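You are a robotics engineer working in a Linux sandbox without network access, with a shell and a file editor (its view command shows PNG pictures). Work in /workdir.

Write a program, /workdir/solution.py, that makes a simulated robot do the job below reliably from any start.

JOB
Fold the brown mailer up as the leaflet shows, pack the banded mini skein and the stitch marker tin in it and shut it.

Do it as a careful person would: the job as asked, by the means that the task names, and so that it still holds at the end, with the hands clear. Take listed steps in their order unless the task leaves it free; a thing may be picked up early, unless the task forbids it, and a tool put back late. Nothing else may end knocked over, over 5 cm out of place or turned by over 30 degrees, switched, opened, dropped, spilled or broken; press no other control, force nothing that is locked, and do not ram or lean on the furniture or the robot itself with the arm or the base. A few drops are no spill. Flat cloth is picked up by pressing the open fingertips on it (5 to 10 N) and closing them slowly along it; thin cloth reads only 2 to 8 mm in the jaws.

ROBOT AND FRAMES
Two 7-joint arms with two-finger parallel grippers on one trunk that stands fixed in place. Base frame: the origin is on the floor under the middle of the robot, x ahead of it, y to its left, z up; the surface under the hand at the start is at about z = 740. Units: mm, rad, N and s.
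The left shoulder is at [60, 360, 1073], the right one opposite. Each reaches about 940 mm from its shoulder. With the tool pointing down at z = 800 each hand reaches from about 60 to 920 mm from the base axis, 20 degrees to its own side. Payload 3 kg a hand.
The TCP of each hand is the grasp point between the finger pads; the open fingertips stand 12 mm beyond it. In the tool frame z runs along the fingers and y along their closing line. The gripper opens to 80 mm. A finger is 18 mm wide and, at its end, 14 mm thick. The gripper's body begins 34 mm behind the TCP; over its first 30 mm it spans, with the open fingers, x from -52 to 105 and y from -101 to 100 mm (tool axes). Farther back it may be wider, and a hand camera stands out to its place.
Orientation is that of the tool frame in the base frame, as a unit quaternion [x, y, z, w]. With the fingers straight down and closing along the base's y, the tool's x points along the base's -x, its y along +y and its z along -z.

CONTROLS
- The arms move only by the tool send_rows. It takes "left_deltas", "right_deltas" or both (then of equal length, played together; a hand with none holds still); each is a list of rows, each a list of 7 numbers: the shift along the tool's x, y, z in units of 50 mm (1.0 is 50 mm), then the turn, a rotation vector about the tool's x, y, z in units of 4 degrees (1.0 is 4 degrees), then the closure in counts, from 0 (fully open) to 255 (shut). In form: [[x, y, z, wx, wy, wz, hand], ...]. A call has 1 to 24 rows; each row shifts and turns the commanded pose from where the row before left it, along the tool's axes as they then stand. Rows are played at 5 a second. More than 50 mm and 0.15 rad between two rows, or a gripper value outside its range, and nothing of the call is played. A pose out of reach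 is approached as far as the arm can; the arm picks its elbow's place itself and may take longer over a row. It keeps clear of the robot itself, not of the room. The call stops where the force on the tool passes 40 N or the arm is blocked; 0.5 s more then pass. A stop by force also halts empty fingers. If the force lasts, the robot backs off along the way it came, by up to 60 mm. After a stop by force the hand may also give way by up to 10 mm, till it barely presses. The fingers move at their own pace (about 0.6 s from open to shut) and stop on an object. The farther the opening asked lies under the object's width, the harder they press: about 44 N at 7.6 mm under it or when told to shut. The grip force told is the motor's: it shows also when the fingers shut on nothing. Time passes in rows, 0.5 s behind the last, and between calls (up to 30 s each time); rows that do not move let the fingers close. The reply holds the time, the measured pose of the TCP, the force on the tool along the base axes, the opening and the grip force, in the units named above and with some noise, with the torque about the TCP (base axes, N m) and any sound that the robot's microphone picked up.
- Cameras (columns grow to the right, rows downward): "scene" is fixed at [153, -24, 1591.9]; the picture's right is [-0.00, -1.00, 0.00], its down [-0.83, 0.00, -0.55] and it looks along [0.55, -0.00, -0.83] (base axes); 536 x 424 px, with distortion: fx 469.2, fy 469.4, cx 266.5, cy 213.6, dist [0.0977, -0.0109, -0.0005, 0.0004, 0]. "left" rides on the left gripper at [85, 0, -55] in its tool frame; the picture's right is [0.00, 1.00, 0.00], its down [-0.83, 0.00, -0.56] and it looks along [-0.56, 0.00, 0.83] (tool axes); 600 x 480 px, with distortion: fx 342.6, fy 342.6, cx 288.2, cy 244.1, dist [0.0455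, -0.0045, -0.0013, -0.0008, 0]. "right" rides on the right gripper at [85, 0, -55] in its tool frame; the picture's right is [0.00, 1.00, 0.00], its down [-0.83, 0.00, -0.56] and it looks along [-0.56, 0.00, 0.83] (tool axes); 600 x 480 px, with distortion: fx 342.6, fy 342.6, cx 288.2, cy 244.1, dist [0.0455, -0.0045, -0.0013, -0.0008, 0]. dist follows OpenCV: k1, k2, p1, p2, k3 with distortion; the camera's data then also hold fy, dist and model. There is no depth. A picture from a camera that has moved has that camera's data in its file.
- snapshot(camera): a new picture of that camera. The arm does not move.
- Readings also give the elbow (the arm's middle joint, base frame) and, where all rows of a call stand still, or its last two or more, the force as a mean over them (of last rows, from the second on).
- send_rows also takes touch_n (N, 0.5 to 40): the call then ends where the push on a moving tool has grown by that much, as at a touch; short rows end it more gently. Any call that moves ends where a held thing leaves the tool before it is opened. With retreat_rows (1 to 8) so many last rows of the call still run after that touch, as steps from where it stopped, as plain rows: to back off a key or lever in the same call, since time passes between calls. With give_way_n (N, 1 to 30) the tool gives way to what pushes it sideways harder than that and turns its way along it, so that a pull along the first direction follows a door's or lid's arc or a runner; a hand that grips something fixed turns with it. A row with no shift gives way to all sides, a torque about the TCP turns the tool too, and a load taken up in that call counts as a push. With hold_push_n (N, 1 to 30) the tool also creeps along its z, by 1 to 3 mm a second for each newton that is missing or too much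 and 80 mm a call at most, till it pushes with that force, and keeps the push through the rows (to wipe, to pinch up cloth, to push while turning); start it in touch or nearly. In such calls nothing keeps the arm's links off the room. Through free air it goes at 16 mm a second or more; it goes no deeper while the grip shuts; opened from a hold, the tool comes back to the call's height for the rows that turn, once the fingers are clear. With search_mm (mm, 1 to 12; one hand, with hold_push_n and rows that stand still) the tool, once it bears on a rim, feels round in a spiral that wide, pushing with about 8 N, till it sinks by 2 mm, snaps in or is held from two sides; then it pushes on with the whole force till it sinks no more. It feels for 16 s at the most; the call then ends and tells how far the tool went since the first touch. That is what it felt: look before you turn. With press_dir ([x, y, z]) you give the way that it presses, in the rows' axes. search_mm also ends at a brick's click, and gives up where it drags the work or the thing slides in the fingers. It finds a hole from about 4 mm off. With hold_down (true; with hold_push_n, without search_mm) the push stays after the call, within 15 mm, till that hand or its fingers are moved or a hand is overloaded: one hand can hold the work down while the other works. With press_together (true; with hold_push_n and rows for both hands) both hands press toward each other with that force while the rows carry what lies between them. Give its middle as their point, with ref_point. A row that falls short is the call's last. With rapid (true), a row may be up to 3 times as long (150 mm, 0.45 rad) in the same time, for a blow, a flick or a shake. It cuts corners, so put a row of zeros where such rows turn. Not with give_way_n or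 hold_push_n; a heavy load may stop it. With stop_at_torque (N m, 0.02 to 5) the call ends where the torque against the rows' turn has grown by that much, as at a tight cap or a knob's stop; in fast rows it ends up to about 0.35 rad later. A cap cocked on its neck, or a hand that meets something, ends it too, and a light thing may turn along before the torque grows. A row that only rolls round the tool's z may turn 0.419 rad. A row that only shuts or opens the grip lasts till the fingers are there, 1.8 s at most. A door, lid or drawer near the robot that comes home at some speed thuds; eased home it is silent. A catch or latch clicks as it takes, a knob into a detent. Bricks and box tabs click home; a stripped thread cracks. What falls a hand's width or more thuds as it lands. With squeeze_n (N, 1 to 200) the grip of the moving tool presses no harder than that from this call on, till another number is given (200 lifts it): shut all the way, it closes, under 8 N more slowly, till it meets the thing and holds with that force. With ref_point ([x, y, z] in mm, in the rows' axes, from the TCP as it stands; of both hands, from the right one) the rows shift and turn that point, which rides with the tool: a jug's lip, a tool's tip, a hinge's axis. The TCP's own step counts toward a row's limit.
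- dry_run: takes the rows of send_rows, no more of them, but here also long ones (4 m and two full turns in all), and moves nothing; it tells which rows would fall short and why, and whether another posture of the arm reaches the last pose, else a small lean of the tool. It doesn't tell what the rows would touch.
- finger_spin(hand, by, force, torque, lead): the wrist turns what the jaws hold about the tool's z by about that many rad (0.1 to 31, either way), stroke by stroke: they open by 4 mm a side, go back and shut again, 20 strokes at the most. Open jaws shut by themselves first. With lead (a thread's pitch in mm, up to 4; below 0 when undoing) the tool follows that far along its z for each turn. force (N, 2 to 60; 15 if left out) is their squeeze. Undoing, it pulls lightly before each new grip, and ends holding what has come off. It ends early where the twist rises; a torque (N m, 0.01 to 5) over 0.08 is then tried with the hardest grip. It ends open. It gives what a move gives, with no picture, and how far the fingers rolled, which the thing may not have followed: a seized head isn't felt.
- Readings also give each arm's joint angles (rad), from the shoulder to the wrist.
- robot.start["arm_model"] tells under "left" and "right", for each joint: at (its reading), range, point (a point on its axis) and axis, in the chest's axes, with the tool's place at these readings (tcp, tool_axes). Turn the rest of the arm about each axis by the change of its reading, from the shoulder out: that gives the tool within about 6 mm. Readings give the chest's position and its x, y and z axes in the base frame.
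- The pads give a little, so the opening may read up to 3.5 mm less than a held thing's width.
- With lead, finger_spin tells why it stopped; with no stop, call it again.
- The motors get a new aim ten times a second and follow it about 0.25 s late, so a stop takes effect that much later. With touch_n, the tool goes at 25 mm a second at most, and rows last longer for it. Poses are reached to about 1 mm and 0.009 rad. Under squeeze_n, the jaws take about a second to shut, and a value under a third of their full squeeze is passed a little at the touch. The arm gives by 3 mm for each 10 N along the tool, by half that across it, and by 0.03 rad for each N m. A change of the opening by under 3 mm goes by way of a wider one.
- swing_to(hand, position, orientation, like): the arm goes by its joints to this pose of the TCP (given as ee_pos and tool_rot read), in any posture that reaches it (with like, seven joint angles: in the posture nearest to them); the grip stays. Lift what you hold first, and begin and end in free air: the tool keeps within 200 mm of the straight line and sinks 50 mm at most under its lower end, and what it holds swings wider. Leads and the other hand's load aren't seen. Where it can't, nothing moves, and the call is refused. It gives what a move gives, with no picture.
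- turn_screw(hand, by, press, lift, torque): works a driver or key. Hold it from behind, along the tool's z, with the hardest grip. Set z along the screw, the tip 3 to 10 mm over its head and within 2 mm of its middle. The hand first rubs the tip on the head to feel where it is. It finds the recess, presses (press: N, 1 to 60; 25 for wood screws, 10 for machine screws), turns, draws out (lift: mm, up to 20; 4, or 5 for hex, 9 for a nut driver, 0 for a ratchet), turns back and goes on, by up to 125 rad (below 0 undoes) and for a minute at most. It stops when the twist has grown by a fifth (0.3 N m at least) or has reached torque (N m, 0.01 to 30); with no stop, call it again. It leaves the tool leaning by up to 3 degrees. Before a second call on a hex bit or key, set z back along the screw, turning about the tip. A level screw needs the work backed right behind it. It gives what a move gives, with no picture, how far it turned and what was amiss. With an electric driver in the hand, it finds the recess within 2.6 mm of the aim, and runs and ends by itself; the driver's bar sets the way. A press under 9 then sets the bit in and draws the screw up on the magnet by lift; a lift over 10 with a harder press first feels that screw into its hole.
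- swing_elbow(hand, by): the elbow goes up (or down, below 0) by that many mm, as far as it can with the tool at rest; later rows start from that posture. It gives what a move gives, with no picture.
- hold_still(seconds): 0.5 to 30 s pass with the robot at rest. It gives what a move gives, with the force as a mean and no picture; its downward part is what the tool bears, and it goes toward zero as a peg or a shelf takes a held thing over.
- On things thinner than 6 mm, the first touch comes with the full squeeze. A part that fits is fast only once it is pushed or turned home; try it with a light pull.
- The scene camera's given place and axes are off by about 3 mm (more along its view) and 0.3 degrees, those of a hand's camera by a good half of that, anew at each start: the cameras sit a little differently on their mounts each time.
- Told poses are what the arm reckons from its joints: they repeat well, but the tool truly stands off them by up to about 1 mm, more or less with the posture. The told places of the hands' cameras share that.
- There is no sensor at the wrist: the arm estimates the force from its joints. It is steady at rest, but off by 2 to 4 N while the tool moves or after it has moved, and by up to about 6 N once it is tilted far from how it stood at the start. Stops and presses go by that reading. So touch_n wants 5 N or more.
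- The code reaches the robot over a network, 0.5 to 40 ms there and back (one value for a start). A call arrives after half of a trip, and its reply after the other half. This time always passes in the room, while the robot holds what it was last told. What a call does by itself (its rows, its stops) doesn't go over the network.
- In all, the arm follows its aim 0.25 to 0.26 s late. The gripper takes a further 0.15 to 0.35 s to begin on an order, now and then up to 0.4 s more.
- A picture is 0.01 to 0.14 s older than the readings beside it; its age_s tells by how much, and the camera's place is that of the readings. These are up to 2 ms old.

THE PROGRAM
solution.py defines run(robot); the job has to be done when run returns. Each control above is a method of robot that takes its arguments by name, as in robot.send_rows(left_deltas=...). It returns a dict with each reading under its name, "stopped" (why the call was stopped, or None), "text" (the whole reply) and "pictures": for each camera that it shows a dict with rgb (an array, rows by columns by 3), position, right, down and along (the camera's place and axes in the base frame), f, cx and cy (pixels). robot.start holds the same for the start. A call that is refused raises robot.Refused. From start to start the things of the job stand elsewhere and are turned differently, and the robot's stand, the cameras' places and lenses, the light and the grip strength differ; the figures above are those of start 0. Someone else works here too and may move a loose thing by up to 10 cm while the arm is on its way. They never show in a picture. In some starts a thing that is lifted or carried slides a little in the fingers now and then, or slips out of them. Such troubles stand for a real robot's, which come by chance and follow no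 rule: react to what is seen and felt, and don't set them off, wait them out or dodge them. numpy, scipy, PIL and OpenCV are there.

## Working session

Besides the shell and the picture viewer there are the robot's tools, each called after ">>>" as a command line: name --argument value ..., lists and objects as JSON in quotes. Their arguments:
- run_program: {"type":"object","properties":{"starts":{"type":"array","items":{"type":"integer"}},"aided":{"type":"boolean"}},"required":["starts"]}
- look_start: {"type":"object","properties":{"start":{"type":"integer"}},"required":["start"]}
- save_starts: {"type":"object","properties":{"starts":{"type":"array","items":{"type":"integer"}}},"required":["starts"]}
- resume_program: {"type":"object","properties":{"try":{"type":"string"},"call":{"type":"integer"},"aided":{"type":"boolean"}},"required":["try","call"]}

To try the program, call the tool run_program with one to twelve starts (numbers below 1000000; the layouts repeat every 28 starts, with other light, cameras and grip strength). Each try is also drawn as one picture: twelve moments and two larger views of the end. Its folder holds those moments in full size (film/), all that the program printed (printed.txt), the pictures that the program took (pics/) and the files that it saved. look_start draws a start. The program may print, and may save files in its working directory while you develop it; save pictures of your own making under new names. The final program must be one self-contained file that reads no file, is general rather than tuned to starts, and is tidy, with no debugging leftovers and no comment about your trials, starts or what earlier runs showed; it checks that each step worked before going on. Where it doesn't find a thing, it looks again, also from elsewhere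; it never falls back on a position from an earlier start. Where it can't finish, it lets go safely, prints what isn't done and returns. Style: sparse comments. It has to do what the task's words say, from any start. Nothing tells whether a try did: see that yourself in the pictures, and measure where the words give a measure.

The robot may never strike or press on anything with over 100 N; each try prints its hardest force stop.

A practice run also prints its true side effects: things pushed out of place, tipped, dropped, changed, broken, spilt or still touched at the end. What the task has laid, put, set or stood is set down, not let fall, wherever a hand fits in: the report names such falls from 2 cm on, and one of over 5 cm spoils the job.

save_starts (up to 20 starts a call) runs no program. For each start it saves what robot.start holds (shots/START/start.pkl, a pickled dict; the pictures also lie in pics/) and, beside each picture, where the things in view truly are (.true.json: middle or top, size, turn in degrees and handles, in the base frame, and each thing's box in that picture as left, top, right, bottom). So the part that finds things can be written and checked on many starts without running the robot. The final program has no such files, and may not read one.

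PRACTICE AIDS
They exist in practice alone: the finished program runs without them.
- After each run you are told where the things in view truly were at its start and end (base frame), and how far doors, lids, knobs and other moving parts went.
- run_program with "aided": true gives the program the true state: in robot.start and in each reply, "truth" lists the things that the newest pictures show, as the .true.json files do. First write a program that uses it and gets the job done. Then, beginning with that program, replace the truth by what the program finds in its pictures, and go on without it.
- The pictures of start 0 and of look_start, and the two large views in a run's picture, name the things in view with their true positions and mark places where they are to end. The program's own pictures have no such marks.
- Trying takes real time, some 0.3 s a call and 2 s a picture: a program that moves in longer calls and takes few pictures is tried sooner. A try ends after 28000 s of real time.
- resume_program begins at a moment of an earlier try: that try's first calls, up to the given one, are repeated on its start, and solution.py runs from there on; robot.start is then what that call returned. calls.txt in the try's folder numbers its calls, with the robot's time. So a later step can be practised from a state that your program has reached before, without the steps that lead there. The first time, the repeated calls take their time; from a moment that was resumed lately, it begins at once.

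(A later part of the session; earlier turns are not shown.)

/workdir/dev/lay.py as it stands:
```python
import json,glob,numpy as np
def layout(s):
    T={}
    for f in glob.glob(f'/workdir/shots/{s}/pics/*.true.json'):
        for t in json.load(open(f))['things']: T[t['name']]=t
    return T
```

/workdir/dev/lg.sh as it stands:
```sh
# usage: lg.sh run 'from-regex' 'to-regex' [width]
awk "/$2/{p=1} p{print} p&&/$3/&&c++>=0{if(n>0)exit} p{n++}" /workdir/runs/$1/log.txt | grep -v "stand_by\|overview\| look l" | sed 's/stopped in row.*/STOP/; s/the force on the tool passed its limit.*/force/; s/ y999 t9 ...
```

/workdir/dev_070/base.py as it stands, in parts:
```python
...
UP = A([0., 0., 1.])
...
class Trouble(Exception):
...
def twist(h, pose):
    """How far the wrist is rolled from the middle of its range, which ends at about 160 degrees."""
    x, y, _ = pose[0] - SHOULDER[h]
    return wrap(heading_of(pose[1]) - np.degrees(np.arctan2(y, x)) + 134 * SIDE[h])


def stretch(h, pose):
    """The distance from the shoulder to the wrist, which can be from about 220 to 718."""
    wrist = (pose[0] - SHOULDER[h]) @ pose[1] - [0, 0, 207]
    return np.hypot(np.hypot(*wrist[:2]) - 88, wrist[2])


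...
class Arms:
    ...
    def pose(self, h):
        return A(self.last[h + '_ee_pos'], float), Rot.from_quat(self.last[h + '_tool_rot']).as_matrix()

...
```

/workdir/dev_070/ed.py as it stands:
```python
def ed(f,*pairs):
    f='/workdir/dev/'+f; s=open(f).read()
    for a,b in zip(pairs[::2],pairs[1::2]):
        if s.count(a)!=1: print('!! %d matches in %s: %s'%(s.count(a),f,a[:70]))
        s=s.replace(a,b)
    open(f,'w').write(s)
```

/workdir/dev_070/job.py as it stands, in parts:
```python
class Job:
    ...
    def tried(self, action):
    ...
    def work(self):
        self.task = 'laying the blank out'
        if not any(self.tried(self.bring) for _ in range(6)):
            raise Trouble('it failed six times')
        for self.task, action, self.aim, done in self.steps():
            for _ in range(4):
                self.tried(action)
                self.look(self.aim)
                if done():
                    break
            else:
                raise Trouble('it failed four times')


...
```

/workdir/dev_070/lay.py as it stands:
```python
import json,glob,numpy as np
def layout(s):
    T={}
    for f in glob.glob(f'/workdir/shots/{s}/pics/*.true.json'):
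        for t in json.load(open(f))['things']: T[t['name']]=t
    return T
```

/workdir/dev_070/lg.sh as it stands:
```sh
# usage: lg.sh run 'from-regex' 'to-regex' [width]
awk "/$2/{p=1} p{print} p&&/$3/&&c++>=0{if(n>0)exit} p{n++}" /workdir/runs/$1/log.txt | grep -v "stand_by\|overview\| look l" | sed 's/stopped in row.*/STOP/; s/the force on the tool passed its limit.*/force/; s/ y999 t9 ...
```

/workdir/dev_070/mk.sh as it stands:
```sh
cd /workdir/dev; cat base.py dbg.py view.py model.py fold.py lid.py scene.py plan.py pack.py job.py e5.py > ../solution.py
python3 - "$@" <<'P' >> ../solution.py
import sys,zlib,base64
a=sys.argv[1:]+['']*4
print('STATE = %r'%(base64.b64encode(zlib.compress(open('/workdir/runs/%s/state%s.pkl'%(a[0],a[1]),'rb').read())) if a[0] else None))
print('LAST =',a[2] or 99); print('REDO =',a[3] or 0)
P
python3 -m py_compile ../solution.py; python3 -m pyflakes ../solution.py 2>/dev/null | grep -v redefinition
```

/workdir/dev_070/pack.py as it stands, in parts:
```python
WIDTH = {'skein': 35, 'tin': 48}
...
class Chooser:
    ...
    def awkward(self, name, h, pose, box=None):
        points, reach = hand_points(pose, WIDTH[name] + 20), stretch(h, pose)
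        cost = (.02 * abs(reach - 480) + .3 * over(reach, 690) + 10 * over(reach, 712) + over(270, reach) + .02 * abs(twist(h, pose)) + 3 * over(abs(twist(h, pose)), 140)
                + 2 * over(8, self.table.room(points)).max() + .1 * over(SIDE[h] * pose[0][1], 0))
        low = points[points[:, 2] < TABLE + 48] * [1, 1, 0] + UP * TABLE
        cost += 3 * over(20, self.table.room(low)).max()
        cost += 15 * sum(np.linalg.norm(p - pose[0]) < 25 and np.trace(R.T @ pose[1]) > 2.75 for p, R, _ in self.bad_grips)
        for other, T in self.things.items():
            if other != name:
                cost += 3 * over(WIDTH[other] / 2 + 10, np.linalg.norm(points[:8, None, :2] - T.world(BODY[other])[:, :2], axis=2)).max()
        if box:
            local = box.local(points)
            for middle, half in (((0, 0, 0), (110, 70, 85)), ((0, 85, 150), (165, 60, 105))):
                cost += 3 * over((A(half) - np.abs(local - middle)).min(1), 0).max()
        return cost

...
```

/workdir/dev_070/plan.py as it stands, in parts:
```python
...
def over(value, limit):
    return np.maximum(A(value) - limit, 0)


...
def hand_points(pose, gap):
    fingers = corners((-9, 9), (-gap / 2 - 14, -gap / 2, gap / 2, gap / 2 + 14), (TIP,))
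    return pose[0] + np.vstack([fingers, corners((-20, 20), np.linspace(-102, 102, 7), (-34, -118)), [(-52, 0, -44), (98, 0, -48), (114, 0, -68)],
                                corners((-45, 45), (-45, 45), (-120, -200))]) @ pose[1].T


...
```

```bash
cd /workdir; cat dev/scene.py dev/plan.py
```

```text
def match(score, points, shape, yaws, ring):
    """The best place for a shape in a map, and its worth: the mean score within it less that round it."""
    step = points[1, 0, 0] - points[0, 0, 0]
    around = (cv2.distanceTransform(np.uint8(shape == 0), cv2.DIST_L2, 3) * step <= ring) & (shape == 0)
    stencil, n, best = np.float32(shape / shape.sum() - around / around.sum()), len(shape), (-9, None)
    for yaw in yaws:
        turned = cv2.warpAffine(stencil, cv2.getRotationMatrix2D((n // 2, n // 2), float(yaw), 1), (n, n))
        _, worth, _, (j, i) = cv2.minMaxLoc(cv2.filter2D(np.float32(score), -1, turned, borderType=cv2.BORDER_CONSTANT))
        if worth > best[0]:
            best = worth, Place(points[i, j], yaw)
    return best


def ramp(value, low, high):
    return np.clip((value - low) / (high - low), 0, 1)


TINT = {'skein': lambda rgb: ramp(purple(rgb), .05, .15), 'tin': lambda rgb: ramp(teal(rgb), .03, .12)}


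def find_thing(name, views, centre=(650, 0), half=700, floor=TABLE):
    step = 3 if half > 200 else 1
    points = grid(centre, half, step, floor + 17)
    rgb, seen = mosaic(views, points)
    x, y, _ = np.abs(np.moveaxis(grid((0, 0), 75, step, 0), -1, 0))
    if name == 'tin':
        worth, place = match(TINT[name](rgb) * seen, points, (np.hypot(x, y) < 22.5) * 1., [0], 10)
    else:
        worth, place = match(TINT[name](rgb) * seen, points, ((x > 17) & (x < 54) & (y < 16)) * 1., range(0, 180, 2 * step), 17)
    place.worth = worth
    return place if worth > .45 else None


def find_blank(views):
    points = grid((650, 0), 700, 7, TABLE + 3)
    rgb, seen = mosaic(views, points)
    shape = Mailer(x=0, y=0, z=0, yaw=0).mask(lambda p: p[:, 1::-1] / 7 + 48, (97, 97))
    worth, M = match(ramp(tan(rgb), .06, .13) * seen, points, shape * 1., range(0, 360, 3), 28)
    blank = Mailer(**pose_of(M)).fit(views, dict(x=15, y=15, yaw=4))
    blank.worth = worth
    return blank if blank.share > .6 else None


class Table:
    """What a look from above tells of the table's edges and of the things to be left alone."""

    def __init__(self, views, blank, things):
        self.points = grid((650, 0), 800, 4, TABLE)
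        xy = self.points[..., :2]
        rgb, seen = mosaic(views, self.points)
        colour = np.ptp(rgb, axis=-1) / (rgb.max(-1) + 8) * seen
        bare = seen & (colour < .13) & (rgb.min(-1) > 55)
        own = self.spread(blank.mask(self.pixel, seen.shape)) < 10
        for name, T in things.items():
            x, y, _ = np.abs(np.moveaxis(T.local(self.points), -1, 0))
            own |= np.hypot(np.maximum(x - 40 * (name == 'skein'), 0), y) < 45
        self.edges = self.find_edges(bare, seen & ~bare & ~own & (purple(rgb) < .02), blank.place().world(PIVOT)[:2])
        other = np.uint8(((colour > .2) | (tan(rgb) > .05)) & seen & ~own & (self.margin(xy) > 12))
        other = cv2.morphologyEx(other, cv2.MORPH_OPEN, np.ones((4, 4), np.uint8))
        count, groups = cv2.connectedComponents(np.uint8(self.spread(other & (tan(rgb) > .05)) < 70))
        for k in range(1, count):
            drawings = np.argwhere((groups == k) & (other > 0) & (tan(rgb) > .05))[:, ::-1]
            if len(drawings) > 150:
                hull = cv2.convexHull(np.int32(drawings))
                cv2.fillConvexPoly(other, hull, 1)
                cv2.polylines(other, [hull], True, 1, 12)
        self.distance = np.float32(self.spread(other) - self.spread(1 - other))
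        self.bare = np.float32(self.spread(cv2.medianBlur(np.uint8(~bare & ~own), 5)))
        self.rgb = rgb * seen[..., None]

    @staticmethod
    def spread(mask):
        return 4 * np.minimum(cv2.distanceTransform(np.uint8(mask == 0), cv2.DIST_L2, 5), 999)

    def pixel(self, points):
        return (points[..., :2] - self.points[0, 0, :2])[..., ::-1] / 4

    def find_edges(self, bare, brown, inside):
        """The longest straight border between table top and floor, and those at right angles to it."""
        _, patch, stats, _ = cv2.connectedComponentsWithStats(cv2.morphologyEx(np.uint8(brown), cv2.MORPH_OPEN, np.ones((5, 5), np.uint8)))
        floor = (patch > 0) & (stats[patch, cv2.CC_STAT_TOP] < self.pixel(inside)[1])
        slope = np.stack(np.gradient(cv2.GaussianBlur(np.float32(floor) - bare, (0, 0), 2)), -1)
        border = bare & (self.spread(floor) < 7) & (np.linalg.norm(slope, axis=-1) > .2)
        at, outward = self.points[border][:, :2] - inside, slope[border] / np.linalg.norm(slope[border], axis=1, keepdims=True)

        def line(angle):
            normal = A([cos(angle), sin(angle)])
            votes = np.convolve(np.histogram((at @ normal)[outward @ normal > .95], np.arange(60, 600, 2))[0], np.ones(3), 'same')
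            return votes.max(), angle, normal, inside @ normal + 63 + 2 * votes.argmax()
        main = max(map(line, np.arange(0, 360, .5)), key=lambda l: l[0])
        return [l[2:] for l in map(line, main[1] + A([0, 90, 270])) if l[0] > 15]

    def margin(self, points):
        """How far points lie within the table's edges."""
        return np.min([offset - points[..., :2] @ normal for normal, offset in self.edges + [(A([-1, 0]), -180)]], 0)

    def room(self, points):
        """How far points are from the other things, which are low or lean away."""
        return sample(self.distance, self.pixel(points).reshape(len(points), -1, 2)).reshape(points.shape[:-1]) + .7 * (points[..., 2] - TABLE)

NOTCHES = {'front': [(1, 0, 139), (0, -1, 56)], 'back': [(1, 0, 139), (0, 1, 56)], 'tuck': [(1, 0, 82.2), (.336, .942, 233.2)]}
OUTLINE = np.unique(np.vstack([outline for outline, _ in RIMS.values()]), axis=0)
WALL_ROOM = [corners((-60, 10), (-280, 0), (25,)), corners((-45, 10), (0, 312), (0,)), corners((-128, 76), (0, 315), (46,)), corners((-45, 10), (0, 400), (110,))]
SIDE_ROOM = [corners((-275, 275), (-125, 95), (8,)), corners((-345, 345), (-30, 20), (28,))]


def over(value, limit):
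    return np.maximum(A(value) - limit, 0)


def notch(M, which, clear, z):
    """The shut fingers in a notch of the flat blank, that far from both of its edges."""
    side, edges, R = which[0], NOTCHES[which[1]], down(which[2])
    normals = A([[side * nx, ny] for nx, ny, _ in edges])
    reach = A([d for *_, d in edges]) + np.abs(normals @ R[:2, :2]) @ [9, 14] + clear
    return M.at([*np.linalg.solve(normals, reach), z], R, 0)


def best_stroke(way):
    """The two opposite notches by which the hands take the blank furthest along its way, and how far."""
    choices = []
    for side, far, order, turn in itertools.product((-1, 1), ('back', 'tuck'), (1, -1), (90, 180)):
        pair, spare = dict(zip(HANDS[::order], [(side, 'front', 90 - side * turn), (-side, far, 270 - side * turn)])), []
        for W in way:
            poses = {h: notch(W, pair[h], 8, 0) for h in HANDS}
            spare.append(min(poses['left'][0][1] - poses['right'][0][1] - 170,
                             *[min(225 - abs(stretch(h, p) - 475), 140 - abs(twist(h, p))) for h, p in poses.items()]))
        n = next((i for i, v in enumerate(spare) if v < 0), len(way))
        choices.append((n, min(spare[:n + 1]), pair))
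    return max(choices, key=lambda c: c[:2])[::2]


def hand_points(pose, gap):
    fingers = corners((-9, 9), (-gap / 2 - 14, -gap / 2, gap / 2, gap / 2 + 14), (TIP,))
    return pose[0] + np.vstack([fingers, corners((-20, 20), np.linspace(-102, 102, 7), (-34, -118)), [(-52, 0, -44), (98, 0, -48), (114, 0, -68)],
                                corners((-45, 45), (-45, 45), (-120, -200))]) @ pose[1].T


class Plan:
    """Where the walls are folded, where the box is finished, and the way on which the blank is slid there."""

    def __init__(self, table, start, sides=(1, -1)):
        self.table, self.start = table, start
        self.work = min((Place([x, side * y, TABLE], -90 - 8 * side, side)
                         for side in sides for x in range(480, 531, 10) for y in range(-250, -49, 20)), key=self.work_cost)
        if self.work.side > 0:
            self.flat = min((Place([x, y, TABLE], yaw) for x in range(350, 561, 10) for y in range(-290, -29, 20)
                             for yaw in range(-115, -74, 5) if yaw >= -105 or y < -150), key=self.flat_cost)
            self.way = self.best_way()
            self.free = self.free_map()

    def work_cost(self, M):
        t, (x, y, _) = self.table, M.o
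        return (abs(x - 500) + .3 * abs(M.side * y + 150) + .15 * np.linalg.norm(M.o - self.start.o) + 25 * (M.side < 0)
                + 5 * over(25, t.margin(M.world(RIMS['base'][0]))).max() + .3 * over(10, t.margin(M.world(corners((-245, 245), (0,), (0,))))).sum()
                + 5 * over(15, t.room(M.world(np.vstack(SIDE_ROOM)))).max())

    def flat_cost(self, M):
        t, (x, y, _) = self.table, M.o
        far = stretch('right', M.at([-26, 300, 0], down(0)))
        room = t.room(M.world(np.vstack(WALL_ROOM + [OUTLINE]))).min()
        left, right = M.world([(-26, -130, 0), (-26, 293, 0)]) - SHOULDER['right']
        apart = np.cross(unit(right * [1, 1, 0]), left)[2]
        return (.15 * np.linalg.norm(M.o - self.work.o) + .05 * np.linalg.norm(M.o - self.start.o) + .5 * abs(M.yaw + 98)
                + .3 * over(far, 660) + 5 * over(far, 695) + over(165, apart) + 5 * over(145, apart) + .3 * over(40, room) + 3 * over(15, room)
                + 3 * over(15, t.margin(M.world(RIMS['base'][0]))).max() + .2 * over(10, t.margin(M.world([(-26, -135, 0), (-26, 298, 0)]))).sum())

    def way_by(self, spot):
        """Straight to the spot, round on it, and straight on."""
        turn = wrap(self.flat.yaw - self.start.yaw)
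        stops = A([(*p[:2], self.start.yaw + turn * t) for p, t in ((self.start.world(PIVOT), 0), (spot, 0), (spot, 1), (self.flat.world(PIVOT), 1))])
        way = [s for a, b in zip(stops, stops[1:]) for s in np.linspace(a, b, int(np.linalg.norm((b - a) * [1, 1, 3]) / 17) + 2)[1:]]
        return [self.start] + [Place([x, y, TABLE] - rot('z', yaw) @ PIVOT, yaw) for x, y, yaw in way]

    def best_way(self):
        t, ends = self.table, A([M.world(PIVOT) for M in (self.start, self.flat)])
        spots = grid(ends.mean(0), 200, 20, TABLE).reshape(-1, 3)
        shapes = A([(OUTLINE - PIVOT) @ rot('z', self.start.yaw + turn).T for turn in np.linspace(0, wrap(self.flat.yaw - self.start.yaw), 30)])
        swept = [spots[:, None] + shapes.reshape(-1, 3)] + [(end + (spots - end) * k)[:, None] + shape
                                                           for end, shape in zip(ends, shapes[[0, -1]]) for k in (.25, .5, .75)]
        cost = (np.linalg.norm(spots[:, None] - ends, axis=2).sum(1) + .2 * np.linalg.norm(spots[:, :2] - [520, 0], axis=1)
                + 5 * over(130, t.margin(spots)) + sum(w * over(25, t.room(s).min(1)) for w, s in zip([8] + [2] * 6, swept)))
        return self.way_by(spots[cost.argmin()])

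    def free_map(self):
        """How far each point of the table is from where the blank and the hands will pass."""
        t = self.table
        used = np.zeros(t.distance.shape, np.uint8)
        for W in self.way:
            used |= Mailer(**pose_of(W)).mask(t.pixel, used.shape)
            for finger in t.pixel(W.world(np.vstack([corners((-163, 163), (-80, 80), (0,)), corners((-101, 101), (237,), (0,))]))):
                cv2.circle(used, tuple(map(int, finger)), 5, 1, -1)
        for lump in ([self.flat.world(r) for r in WALL_ROOM[:2]] + [self.work.world(r) for r in SIDE_ROOM]
                     + [np.vstack([M.world(corners((-235, 235), (-70, 70), (0,))) for M in (self.flat, self.work)])]):
            cv2.fillConvexPoly(used, cv2.convexHull(np.int32(t.pixel(lump))), 1)
        return np.float32(t.spread(used))

    def shrink_to(self, box):
        t = self.table
        lump = t.pixel(box.world(corners((-190, 190), (-90, 190), (0,))))
        self.free = np.float32(t.spread(cv2.fillConvexPoly(np.zeros(t.distance.shape, np.uint8), cv2.convexHull(np.int32(lump)), 1)))
```

```bash
cd /workdir/dev; cat ed.py; python3 - <<'E'
from ed import ed
ed('pack.py', """        points, reach = hand_points(pose, WIDTH[name] + 20), stretch(h, pose)
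        cost = (.02 * abs(reach - 480) + .3 * over(reach, 690) + 10 * over(reach, 712) + over(270, reach) + .02 * abs(twist(h, pose)) + 3 * over(abs(twist(h, pose)), 140)
""", """        points, reach, roll = hand_points(pose, WIDTH[name] + 20), stretch(h, pose), abs(twist(h, pose))
        far = max(reach, stretch(h, (pose[0] + UP * (290 if box else 0), pose[1])))
        cost = (.02 * abs(reach - 480) + .3 * over(far, 690) + 10 * over(far, 712) + over(270, reach) + .02 * roll + 3 * over(roll, 140)
""")
ed('job.py', """            for _ in range(4):
                self.tried(action)""", """            for _ in range(6):
                self.tried(action)""", "raise Trouble('it failed four times')", "raise Trouble('it failed six times')")
E
sh mk.sh 071_start7 7 8; cat view.py model.py
```

```text
def ed(f,*pairs):
    f='/workdir/dev/'+f; s=open(f).read()
    for a,b in zip(pairs[::2],pairs[1::2]):
        if s.count(a)!=1: print('!! %d matches in %s: %s'%(s.count(a),f,a[:70]))
        s=s.replace(a,b)
    open(f,'w').write(s)

class Camera:
    """What is known of a hand camera: its colour cast, how tan the card looks in it, and how it sits on its mount."""

    def __init__(self):
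        self.white, self.card, self.mount = np.ones(3), .14, np.zeros(6)


class View:
    """One picture, freed of lens distortion and colour cast."""

    def __init__(self, shot, readings, camera, zoom=1):
        self.shot, self.camera = shot, camera
        lens = A([[shot['f'], 0, shot['cx']], [0, shot.get('fy', shot['f']), shot['cy']], [0, 0, 1]])
        self.K, raw = np.diag([zoom, zoom, 1.]) @ lens, cv2.GaussianBlur(np.float32(shot['rgb']), (0, 0), .6 / zoom)
        self.align()
        maps = cv2.initUndistortRectifyMap(lens, A(shot.get('dist', [0] * 5), float), None, self.K, [int(n * zoom) for n in raw.shape[1::-1]], cv2.CV_32FC1)
        rgb = cv2.remap(raw, *maps, cv2.INTER_LINEAR, borderMode=cv2.BORDER_REPLICATE)
        self.rgb = np.minimum(rgb * np.float32(max(camera.white) / camera.white), 255)
        clear = cv2.remap(np.ones(raw.shape[:2], np.uint8), *maps, cv2.INTER_NEAREST)
        for part in robot_parts(readings):
            part = part[(part - self.eye) @ self.P[2] > 8]
            if len(part) > 2:
                cv2.fillConvexPoly(clear, cv2.convexHull(self.pixel(part).astype(np.int32)), 0)
        self.clear = cv2.erode(clear, np.ones((5, 5), np.uint8), borderValue=0).astype(np.float32)
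        self.tan = tan(self.rgb) * np.float32(.14 / camera.card)
        self.card = (np.clip((self.tan - .095) / .03, -1, 1) * self.clear)[::2, ::2]

    def align(self):
        axes = A([self.shot[k] for k in ('right', 'down', 'along')], float)
        self.eye = self.shot['position'] + self.camera.mount[:3] @ axes
        self.P = self.K @ cv2.Rodrigues(self.camera.mount[3:])[0] @ axes

    def pixel(self, points):
        q = (points - self.eye) @ self.P.T
        return q[..., :2] / np.maximum(q[..., 2:], 5)

    def sample(self, image, points):
        return sample(image, self.pixel(points))


def sample(image, uv):
    uv = np.clip(uv, -9, 9999).astype(np.float32)
    return cv2.remap(image, uv[..., 0], uv[..., 1], cv2.INTER_LINEAR)


def corners(*spans):
    return A(list(itertools.product(*spans)), float)


def robot_parts(readings):
    """Corner points of convex lumps that cover the fingers, hands and forearms."""
    for h in HANDS:
        p, R = A(readings[h + '_ee_pos']), Rot.from_quat(readings[h + '_tool_rot']).as_matrix()
        w = readings[h + '_width'] / 2
        finger = np.vstack([corners((-10, 10), (w - 1, w + 16), (14,)), corners((-12, 12), (w - 1, w + 28), (-36,))])
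        for part in (finger, finger * [1, -1, 1], corners((-22, 22), (-104, 104), (-33, -120)), corners((-54, 0), (-18, 18), (-42, -85)),
                     corners((-50, 50), (-50, 50), (-110, -270))):
            yield p + part @ R.T
        yield np.vstack([end + corners(*[(-55, 55)] * 3) for end in (A(readings[h + '_elbow']), p - 210 * R[:, 2])])


def tan(rgb):
    """Near 0.2 on the card, near 0 on the table."""
    r, g, b = np.moveaxis(rgb, -1, 0)
    return np.minimum(g - b, 2.5 * (r - g)) / (g + b + 8)


def purple(rgb):
    r, g, b = np.moveaxis(rgb, -1, 0)
    return (np.minimum(r, b) - g) / (np.minimum(r, b) + g + 8)


def teal(rgb):
    r, g, b = np.moveaxis(rgb, -1, 0)
    return (np.minimum(g, b) - r) / (np.minimum(g, b) + r + 8)


def colour_cast(pictures):
    """The commonest tint of the bright, nearly grey pixels."""
    rgb = np.concatenate([cv2.blur(np.asarray(p, np.float32), (5, 5))[::4, ::4].reshape(-1, 3) for p in pictures]) + 1
    rgb = rgb[(rgb.min(1) > .7 * rgb.max(1)) & (rgb.min(1) > 60)]
    rgb = rgb[rgb.max(1) <= max(250, np.percentile(rgb.max(1), 30))]
    tint = rgb[rgb.min(1) >= np.median(rgb.min(1))]
    return np.median(tint / tint[:, 1:2], 0)


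def grid(centre, half, step, z):
    """Points of a level square; rows run along x and columns along y."""
    d = np.arange(-half, half + step / 2, step)
    return np.stack(np.broadcast_arrays(centre[0] + d[:, None], centre[1] + d, float(z)), -1)


def mosaic(views, points):
    """The colour at each point, from the nearest camera that sees it, and whether any does."""
    near = A([(v.sample(v.clear, points) > .99) / np.linalg.norm(points - v.eye, axis=-1) for v in views])
    rgb = A([v.sample(v.rgb, points) for v in views])
    return np.take_along_axis(rgb, near.argmax(0)[None, ..., None], 0)[0], near.max(0) > 0

def blank_panels():
    """name: (parent, a point of the crease, outward direction, outline), all on the flat blank."""
    def whole(half):
        return half + [(-x, y) for x, y in half[::-1]]
    panels = {
        'base': (None, (0, 0), (0, 1), whole([(93.3, -54), (93.3, 54)])),
        'front': ('base', (0, -54), (0, -1), whole([(90, -54), (90, -121.5), (11, -121.5), (7, -114)])),
        'back': ('base', (0, 54), (0, 1), whole([(90, 54), (90, 121)])),
        'lid': ('back', (0, 121), (0, 1), whole([(82.2, 121), (82.2, 225.5)])),
        'tuck': ('lid', (0, 225.5), (0, 1), whole([(77, 225.5), (77, 265), (71, 278), (58, 284)]))}
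    ear = [(90, 57), (139, 57), (139, 103.5), (114, 118), (90, 119.5)]
    for h, s in SIDE.items():
        for name, parent, x, outline in (
                ('front ear', 'front', 90, [(x, -y) for x, y in ear]), ('back ear', 'back', 90, ear),
                ('outer', 'base', 93.3, [(93.3, -56), (160.3, -56), (160.3, 56), (93.3, 56)]),
                ('top', h + ' outer', 160.3, [(160.3, -56), (167.1, -56), (167.1, 56), (160.3, 56)]),
                ('inner', h + ' top', 167.1, [(167.1, -51.5), (232.5, -48.6), (232.5, 48.6), (167.1, 51.5)]),
                ('wing', 'lid', 82.2, [(82.2, 125), (100, 131), (120, 146), (139, 169), (139, 198), (82.2, 218)])):
            panels[h + ' ' + name] = (parent, (s * x, 0), (s, 0), [(s * x, y) for x, y in outline])
    return panels


def rim_points(outline):
    """Points along a panel's outline, each with a second one a millimetre further along."""
    outline = np.c_[outline, np.full(len(outline), 1.5)]
    pairs = []
    for a, b in zip(outline, np.roll(outline, -1, 0)):
        n = int(np.linalg.norm(b - a) / 5) + 1
        pairs += [(p, p + unit(b - a), p + 1.5 * UP) for p in a + np.outer((np.arange(n) + .5) / n, b - a)]
    return outline, A(pairs)


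PANELS = blank_panels()
RIMS = {name: rim_points(panel[3]) for name, panel in PANELS.items()}


def pose_of(place):
    return dict(x=place.o[0], y=place.o[1], z=TABLE, yaw=wrap(place.yaw))


class Mailer:
    """Where the mailer lies and how far each crease is folded, fitted to its outline in pictures."""

    def __init__(self, **state):
        self.state = {**dict.fromkeys(PANELS, 0.), **state}

    def __getitem__(self, key):
        return self.state[key]

    def but(self, changes):
        return Mailer(**{**self.state, **changes})

    def place(self):
        return Place([self['x'], self['y'], self['z']], self['yaw'])

    def frames(self):
        out = {None: (rot('z', self['yaw']), self.place().o)}
        for name, (parent, crease, (ox, oy), _) in PANELS.items():
            (R, t), crease = out[parent], A([*crease, 1.5])
            turn = cv2.Rodrigues(np.radians(self[name]) * A([oy, -ox, 0.]))[0]
            out[name] = R @ turn, t + R @ (crease - turn @ crease)
        return [out[name] for name in PANELS]

    def rims(self):
        return np.concatenate([pairs @ R.T + t for (R, t), (_, pairs) in zip(self.frames(), RIMS.values())])

    def mask(self, pixel, shape):
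        image = np.zeros(shape[:2], np.uint8)
        for (R, t), (outline, _) in zip(self.frames(), RIMS.values()):
            for face in (-1.5, 0, 1.5):
                cv2.fillPoly(image, [np.round(16 * pixel((outline + face * UP) @ R.T + t)).astype(np.int32)], 1, shift=4)
        return image

    def overlap(self, views):
        """Grows with the card that the model covers in the pictures, and falls with all else that it covers."""
        return sum(float((self.mask(lambda p: v.pixel(p) / 2, v.card.shape) * v.card).sum()) for v in views)

    def edges(self, view, reach):
        """The model's outline points in a view, their normals, and where along these the card ends."""
        uv, ahead, face = np.moveaxis(view.pixel(self.rims()), 1, 0)
        normal = (ahead - uv)[:, ::-1] * [1, -1]
        normal /= np.linalg.norm(normal, axis=1, keepdims=True) + 1e-9
        index, normal = np.tile(np.arange(len(uv)), 2), np.vstack([normal, -normal])
        edge = uv[index] + normal * np.abs(((face - uv)[index] * normal).sum(1, keepdims=True))

        def profile(image, steps):
            return sample(image, edge[:, None] + normal[:, None] * A(steps)[:, None])
        inside = profile(self.mask(view.pixel, view.clear.shape).astype(np.float32), [-2, 2, 4, 7])
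        keep = (inside[:, 0] > .5) & (inside[:, 1:].max(1) < .3) & (profile(view.clear, [-4, 0, 4]).min(1) > .99)
        index, normal, edge = index[keep], normal[keep], edge[keep]
        if not len(index):
            return index, normal, np.zeros(0)
        steps = np.arange(-reach - 3, reach + 3.1, .5)
        level = np.minimum(profile(view.tan, steps), .17)
        drop = (level[:, :-12] + level[:, 2:-10] - level[:, 10:-2] - level[:, 12:]) / 2
        drop *= (profile(view.clear, steps[6:-6]) > .99) * (level[:, :-12] > .09)
        best = (np.minimum(drop, .09) + .3 * drop - .04 * np.abs(steps[6:-6]) / reach).argmax(1)
        rows = np.arange(len(best))[:, None]
        level = level[rows, best[:, None] + np.arange(13)]
        share = np.clip((level - level[:, -1:]) / np.maximum(level[:, :1] - level[:, -1:], 1e-3), 0, 1)
        offset = steps[best] + (share.sum(1) - .5) / 2
        return index, normal, np.where(drop[rows[:, 0], best] > .045, offset, np.nan)

    def fit(self, views, doubt, reaches=(16, 10, 6, 4, 3)):
        """doubt tells for each free quantity how far off it may be; the result has the share of its outline that was found."""
        names, spread = list(doubt), A(list(doubt.values()), float)
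        guess = value = A([self[k] for k in names], float)
        for reach in reaches:
            now = self.but(dict(zip(names, value)))
            rims = A([m.rims()[:, 0] for m in [now] + [now.but({k: now[k] + .2}) for k in names]])
            slopes, misses = [], []
            for v in views:
                index, normal, offset = now.edges(v, reach)
                uv = v.pixel(rims[:, index])
                slopes.append(((uv[1:] - uv[0]) * normal).sum(2).T / .2)
                misses.append(offset)
            J, miss = np.vstack(slopes), np.nan_to_num(np.concatenate(misses), nan=1e3)
            weight = .1 / (1 + (2 * miss / reach) ** 2) ** 2
            value = value + np.linalg.solve(J.T * weight @ J + np.diag(spread ** -2), J.T * weight @ miss + (guess - value) / spread ** 2)
        found = self.but(dict(zip(names, value)))
        found.share = np.sum(np.abs(miss) < 3) / max(len(miss), 60)
        return found

    def seek(self, views, doubt):
        """Fits from the nearby state that covers the card in the pictures best."""
        def worth(m):
            return m.overlap(views) - 12 * sum(abs(m[k] - self[k]) / doubt[k] for k in doubt)
        best = self
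        for spans in (np.arange(-4, 5), A([-1, -.5, 0, .5, 1])):
            for k in doubt:
                best = max((best.but({k: best[k] + d}) for d in spans * doubt[k]), key=worth)
        return best.fit(views, doubt, (10, 6, 4, 3))

    def follow(self, views, aim, stray):
        """The state after moves that may have got all the way to the aim, part of it or nowhere."""
        doubt = {'x': 5 * stray, 'y': 5 * stray, 'yaw': 2 * stray, **({'back': 4, 'lid': 3, 'tuck': 3} if self['back'] > 30 else {}), **{k: 8 for k in aim if aim[k] != self[k]}}
        found = []
        for part, spread, bonus in ((1, 1, 120), (0, 1, 40), (.5, 3, 0)):
            guess = self.but({k: self[k] + part * (aim[k] - self[k]) for k in aim})
            fit = guess.seek(views, {k: d * spread for k, d in doubt.items()})
            found.append((fit.overlap(views) + bonus, fit))
        self.scores = [(int(s - found[0][0]), int(100 * f.share)) for s, f in found]
        return max(found, key=lambda f: f[0])[1]


def calibrate(blank, views):
    """Corrects how the cameras sit on their mounts until all pictures agree on where the blank lies."""
    cameras = list(dict.fromkeys(v.camera for v in views))
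    spread = A([9, 9, 4] + [2, 2, 2, .003, .003, .003] * len(cameras))

    def apply(x):
        for camera, mount in zip(cameras, (x * spread)[3:].reshape(-1, 6)):
            camera.mount = mount
        for v in views:
            v.align()
        return blank.but({k: blank[k] + d for k, d in zip(('x', 'y', 'yaw'), x * spread)})

    def across(x):
        rims = apply(x).rims()[:, 0]
        return np.concatenate([(v.pixel(rims[index]) * normal).sum(1) for v, (index, normal, _) in zip(views, edges)])
    best = np.zeros(len(spread))
    for reach in (10, 6, 4, 3):
        edges = [apply(best).edges(v, reach) for v in views]
        goal = across(best) + np.concatenate([offset for *_, offset in edges])
        best = least_squares(lambda x: np.r_[.4 * np.arctan(np.nan_to_num(across(x) - goal) / reach) * reach, x], best).x
    return apply(best)
```

>>> resume_program --try "071_start7" --call 261 --aided true

```text
start 7: the program ran to its end; ended at 764 s after 144 calls; force stops 0; side effects: banded mini skein was let fall 3 cm into its place; picture: runs/072_start7/film.png
truly, at the start (base frame, mm): brown mailer middle [659.0, -144.0, 741.0], turned 122.0 degrees; banded mini skein middle [882.0, 65.0, 752.0], turned -137.0 degrees; brown mailer inside top [656.0, -147.0, 743.0], turned 122.0 degrees; stitch marker tin middle [368.0, -337.0, 749.0], turned 52.0 degrees; brown mailer left lid wing middle [570.0, -327.0, 741.0], turned to 0.0 degrees (shut 90.0, open 0.0); brown mailer tuck flap middle [443.0, -281.0, 741.0], turned to -0.0 degrees (shut 90.0, open 0.0); brown mailer lid middle [513.0, -237.0, 741.0], turned to -0.0 degrees (shut 90.0, open 0.0); brown mailer right inner wall middle [552.0, 25.0, 741.0], turned to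 0.0 degrees (shut 90.0, open 0.0); brown mailer left back ear middle [647.0, -287.0, 741.0], turned to 0.0 degrees (shut 90.0, open 0.0); brown mailer right wall top middle [571.0, -6.0, 741.0], turned to 0.0 degrees (shut 90.0, open 0.0); brown mailer back wall middle [585.0, -191.0, 741.0], turned to -0.0 degrees (shut 90.0, open 0.0); brown mailer right outer wall middle [591.0, -37.0, 741.0], turned to -0.0 degrees (shut 90.0, open 0.0); brown mailer right lid wing middle [455.0, -147.0, 741.0], turned to 0.0 degrees (shut 90.0, open 0.0); brown mailer right front ear middle [671.0, -2.0, 741.0], turned to -0.0 degrees (shut 90.0, open 0.0); brown mailer right back ear middle [525.0, -94.0, 741.0], turned to 0.0 degrees (shut 90.0, open 0.0); brown mailer left outer wall middle [727.0, -252.0, 741.0], turned to -0.0 degrees (shut 90.0, open 0.0)
truly, at the end (base frame, mm): brown mailer middle [500.0, -149.0, 741.0], turned -99.0 degrees; banded mini skein middle [523.0, -163.0, 755.0]; brown mailer inside top [504.0, -150.0, 743.0], turned -99.0 degrees; stitch marker tin middle [497.0, -111.0, 752.0], turned 13.0 degrees; brown mailer left lid wing middle [579.0, -53.0, 860.0], turned to 1.3 degrees (shut 90.0, open 0.0); brown mailer right lid wing middle [548.0, -265.0, 860.0], turned to 0.1 degrees (shut 90.0, open 0.0); brown mailer tuck flap middle [562.0, -159.0, 942.0], turned to 15.8 degrees (shut 90.0, open 0.0); brown mailer left wall top middle [514.0, -60.0, 809.0], turned to 88.7 degrees (shut 90.0, open 0.0); brown mailer right wall top middle [487.0, -239.0, 809.0], turned to 89.2 degrees (shut 90.0, open 0.0); brown mailer left outer wall middle [514.0, -57.0, 775.0], turned to 89.6 degrees (shut 90.0, open 0.0); brown mailer right outer wall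 middle [487.0, -242.0, 775.0], turned to 89.6 degrees (shut 90.0, open 0.0); brown mailer left inner wall middle [513.0, -64.0, 776.0], turned to 90.7 degrees (shut 90.0, open 0.0); brown mailer right inner wall middle [488.0, -235.0, 776.0], turned to 90.2 degrees (shut 90.0, open 0.0); brown mailer lid middle [564.0, -159.0, 861.0], turned to 0.6 degrees (shut 90.0, open 0.0); brown mailer left back ear middle [546.0, -65.0, 776.0], turned to 89.4 degrees (shut 90.0, open 0.0); brown mailer right back ear middle [520.0, -243.0, 776.0], turned to 89.4 degrees (shut 90.0, open 0.0)
truly, parts that move: brown mailer left lid wing turns from 90 (shut) to 0 (open) degrees: 0 at the start, 0 to 3.3 on the way, 1.3 at the end; brown mailer tuck flap turns from 90 (shut) to 0 (open) degrees: -0 at the start, -10.1 to 90.2 on the way, 15.8 at the end; brown mailer lid turns from 90 (shut) to 0 (open) degrees: -0 at the start, -14.1 to 12.4 on the way, 0.6 at the end; brown mailer right inner wall turns from 90 (shut) to 0 (open) degrees: 0 at the start, -0.1 to 132.5 on the way, 90.2 at the end; brown mailer left back ear turns from 90 (shut) to 0 (open) degrees: 0 at the start, 0 to 142.3 on the way, 89.4 at the end; brown mailer right wall top turns from 90 (shut) to 0 (open) degrees: 0 at the start, -4 to 90.6 on the way, 89.2 at the end; brown mailer back wall turns from 90 (shut) to 0 (open) degrees: -0 at the start, -0.4 to 133.3 on the way, 84.9 at the end; brown mailer right outer wall turns from 90 (shut) to 0 (open) degrees: -0 at the start, -0.1 to 90.5 on the way, 89.6 at the end
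Hitch: the skein is not in the fingers
Hitch: the skein is not in the fingers
Hitch: the skein is not in the fingers
The mailer is folded, packed and shut.
```

```bash
cd /workdir; sh dev/lg.sh 072_start7 'STEP 7' 'STEP 8' 160 | grep -v "let_go\|stand\|LOOK" | head -60; ls runs/072_start7/pics | grep png | tr '\n' ' '
```

```text
STEP 7 packing the skein after call 5
8 take l(-240 320 71.6)w80.0 
10 take l(-239 319 46.5)w49.0 
11 take l(-239 320 17.3)w49.0 
12 take l(-239 320 15.3)w1.7 |S 884 64 752 
13 take l(-239 319 27.6)w1.7 |S 884 65 768 
Hitch: the skein is not in the fingers
35 take l(-239 321 110.0)w79.9 
37 take l(-243 323 46.4)w48.9 
38 take l(-242 324 17.0)w48.9 
39 take l(-242 324 15.1)w5.2 |S 879 71 753 
40 take l(-243 324 28.2)w1.9 |S 871 77 758 
Hitch: the skein is not in the fingers
62 take l(-320 323 110.4)w80.0 
64 take l(-318 324 45.9)w49.0 
65 take l(-318 324 16.6)w49.0 
66 take l(-319 324 14.0)w12.1 
67 take l(-319 324 28.0)w7.1 |S 872 79 768 
68 set_down l(-305 254 87.6)w6.1 |S 823 88 829 
69 set_down l(-306 253 42.6)w6.0 |S 821 86 781 
Hitch: the skein is not in the fingers
92 take l(-284 136 121.8)w80.0 
94 take l(-282 135 36.6)w49.0 
95 take l(-282 135 5.6)w49.0 
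96 take l(-282 134 5.7)w15.8 
97 take l(-281 135 21.2)w15.8 |S 651 89 768 
98 pack l(-248 -80 182.9)w15.8 |S 442 82 917 
104 pack l(-4 14 95.2)w15.8 |S 506 -175 820 
105 set_down l(-4 14 95.3)w15.8 
106 set_down l(-4 15 69.8)w15.8 |S 507 -176 795 
107 set_down l(-4 15 69.8)w24.3 
108 set_down l(-4 15 70.0)w41.3 |S 520 -155 755 
109 set_down l(-4 14 94.5)w41.3 
110 pack l(-169 -88 268.3)w41.3 
STEP 8 packing the tin after call 116
305_right.png 310_left.png 311_right.png 315_left.png 327_left.png 328_right.png 330_left.png 331_right.png 333_left.png 334_right.png 338_left.png 339_right.png 343_left.png 355_left.png 356_right.png 358_left.png 359_right.png 361_left.png 362_right.png 366_left.png 367_right.png 372_left.png 386_left.png 387_right.png 389_left.png 390_right.png 393_left.png 394_right.png 398_left.png 399_right.png 403_left.png 411_right.png 426_left.png 427_right.png 431_right.png 440_left.png 455_left.png 456_right.png 
```

```bash
cd /workdir/dev; cat env.py; cat pk3.py | head -50
```

```text
import sys,pickle,glob,time; sys.path.insert(0,'/workdir/dev')
import os
for f in ('base','view','model','fold','lid','scene','plan','pack'):
    if os.path.exists('/workdir/dev/%s.py'%f): exec(open('/workdir/dev/%s.py'%f).read())
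np.set_printoptions(precision=1,suppress=True,linewidth=200)
from lay import layout
def survey(d):
    pics=pickle.load(open(d+'/survey.pkl','rb'))
    for i,(h,r) in enumerate(pics):
        if 'left_ee_pos' in r: continue
        for k,y in zip(HANDS,(380,-130)):
            p,R,_=Place([0,0,740],0).at([640 if i<2 else 400,y,380],down(180,-18))
            r.update({k+'_ee_pos':p,k+'_tool_rot':Rot.from_matrix(R).as_quat(),k+'_width':80,k+'_elbow':[150,-360*SIDE[k],1390]})
    white={h:colour_cast([r['pictures'][h]['rgb'] for k,r in pics if k==h]) for h in HANDS}
    return [View(r['pictures'][h],r,white[h]) for h,r in pics]
def sheet(ims,n,path='/tmp/m.png'):
    ims=[np.clip(i,0,255).astype(np.uint8) for i in ims]; ims=[i if i.ndim==3 else np.dstack([i]*3) for i in ims]
    while len(ims)%n: ims.append(ims[0]*0)
    cv2.imwrite(path,np.vstack([np.hstack(ims[i:i+n]) for i in range(0,len(ims),n)])[:,:,::-1])
def flipviews(V):
    for v in V: v.eye=v.eye*[1,-1,1]; v.P=v.P*[1,-1,1]
def draw_plan(T,P,th,label):
    im=T.rgb.copy(); im[np.abs(T.distance)<5]=(255,0,0); im[(P.free>0)&(P.free<5)]=(255,255,0)
    for W,c in ((P.flat,(0,0,255)),):
        m=Mailer(x=W.o[0],y=W.o[1],z=TABLE,yaw=W.yaw).mask(T.pixel,im.shape); cv2.drawContours(im,cv2.findContours(m,0,1)[0],-1,c,1)
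    cv2.polylines(im,[np.int32(T.pixel(P.work.world(RIMS['base'][0])))],True,(0,255,0),1)
    for n,X in th.items():
        for p in T.pixel(X.world(BODY[n])): cv2.circle(im,tuple(map(int,p)),WIDTH[n]//8,(0,255,255),2)
    im=im[::-1,::-1][80:-75,20:-45].copy()
    cv2.putText(im,label,(5,20),0,.7,(255,255,0),2); return im
def looks(d):
    f=open(glob.glob('/workdir/runs/%s'%d)[0]+'/looks.pkl','rb'); o=[]
    while True:
        try: L=pickle.load(f)
        except EOFError: return o
        L['cam']={h:Camera() for h in HANDS}
        for h in HANDS: vars(L['cam'][h]).update(L['cams'][h] if 'cams' in L else dict(white=L['white'][h],card=L['card'][h]))
        L['views']=[View(*s,L['cam'][h]) for h,s in L['shots']]; o.append(L)
def overlay(v,m,c=(0,255,0),im=None):
    im=v.rgb.copy() if im is None else im
    cv2.drawContours(im,cv2.findContours(m.mask(v.pixel,im.shape),cv2.RETR_LIST,1)[0],-1,c,1); return im
def trace(d):
    f=open(glob.glob('/workdir/runs/%s'%d)[0]+'/trace.pkl','rb'); o={}
    while True:
        try: n,name,r=pickle.load(f)
        except EOFError: return o
        o[n]=r
import os; os.environ['OMP_NUM_THREADS']='1'
exec(open('/workdir/dev/base.py').read())
import sys
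from scipy.optimize import minimize
np.set_printoptions(precision=1,suppress=True)
def boxpts(x,y,h,d=7):
    g=[np.linspace(a,b,int(abs(b-a)/d)+2) for a,b in (x,y,h)]
    P=A(list(itertools.product(*g))); on=sum((np.isclose(P[:,i],s[0])|np.isclose(P[:,i],s[1]))*1 for i,s in enumerate((x,y,h)))
    return P[on>=2]*[1,1,-1]
w=21
parts=[((-9,9),(w,w+15),(0,16)),((-10,10),(w,w+21),(16,31)),((-10,10),(w,w+26),(31,46))]
parts+=[(a,(-b[1],-b[0]),c) for a,b,c in parts]+[((-20,20),(-102,102),(46,130)),((-52,-20),(-16,16),(56,93)),((76,114),(-15,15),(60,90)),((-45,45),(-45,45),(120,250))]
H=np.vstack([boxpts(*p,d=3) for p in parts])
def sdf(P,lo,hi):
    q=np.maximum(A(lo)-P,P-A(hi)); return np.linalg.norm(np.maximum(q,0),axis=1)+np.minimum(q.max(1),0)
RIM=np.vstack([np.linspace([-85,-52.5,69],[85,-52.5,69],60),np.linspace([-85,52.5,69],[85,52.5,69],60),np.linspace([85,-52,70],[85,52,70],40),np.linspace([-85,-52,70],[-85,52,70],40),np.linspace([95,-52,70],[95,52,70],40),np.linspace([-95,-52,70],[-95,52,70],40)])
RIM=np.vstack([RIM-[0,0,d] for d in (0,10,20,35,50)])
SK=A([[sx*47,sy*9,sz*4] for sx in(-1,1) for sy in(-1,1) for sz in (-1,1)],float)
def cons(v,lid):
    off,lean,hd,ax,ay,x,y,z=v
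    R=rot('x',ax)@rot('y',ay)@down(hd); t=A([x,y,z])
    P=H@R.T+t; L=(P-[0,54,68.5])@rot('x',lid)
    c=[(-1.5-L[:,1]).min()-3]
    Q=(RIM-t)@R*[1,1,-1]
    c+=[sdf(Q,[p[0][0],p[1][0],p[2][0]],[p[0][1],p[1][1],p[2][1]]).min()-3 for p in parts]
    B=A([[sx*20,sy*102,-46] for sx in(-1,1) for sy in (-1,1)]); F=A([[sx*9,sy*(w+14),0] for sx in(-1,1) for sy in (-1,1)])@R.T+t
    c+=[50-np.abs(F[:,1]).max(),82-np.abs(F[:,0]).max()]
    S=((SK+[0,0,12]-[off,0,4+9*abs(sin(lean))])@down(0,lean))@R.T+t
    c+=[S[:,2].min()-8-4,52.5-8-4-np.abs(S[:,1]).max(),82-8-np.abs(S[:,0]).max()]
    ax_=S[4]-S[0]; ang=np.degrees(np.arctan2(abs(ax_[1]),abs(ax_[0])))
    m=S.mean(0); seg=m+np.linspace(-.4,.4,15)[:,None]*ax_
    lo=S[S[:,2].argsort()[:4]].mean(0); far=m+ax_/94*55*np.sign(ax_[0])
    c+=[far[0]-26,34-far[0],m[1]-float(sys.argv[2]),8-ang]
    return A(c),m,(round(ang),round(S[:,2].min()-11),round(np.degrees(np.arcsin(R[2,1]))),round(np.degrees(np.arcsin(abs(ax_[2])/94))),far,S[:,2].min())
lid=float(sys.argv[1]); rng=np.random.default_rng(0); res=[]
print(cons([-37,-15,-17,38,20,-48,10,70],lid))
for k in range(3):
    v=[-38,-22,rng.uniform(-30,0),rng.uniform(20,40),rng.uniform(20,40),rng.uniform(-50,0),10,75]
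    r=minimize(lambda v:cons(v,lid)[2][-1]+.3*v[-1],v,method='SLSQP',bounds=[(-float(sys.argv[4])-.1,-float(sys.argv[4])),(-float(sys.argv[3]),-float(sys.argv[3])+.1),(-100,100),(-10,60),(-50,50),(-80,80),(-50,50),(20,100)],constraints=dict(type='ineq',fun=lambda v:cons(v,lid)[0]),options=dict(maxiter=40,eps=1e-2))
    c,m,ang=cons(r.x,lid)
    if c.min()>-.5: res.append((r.fun,r.x,m,ang))
for r in sorted(res,key=lambda r:r[0])[:1]: print(sys.argv[1:],r[1],r[2],r[3])
```

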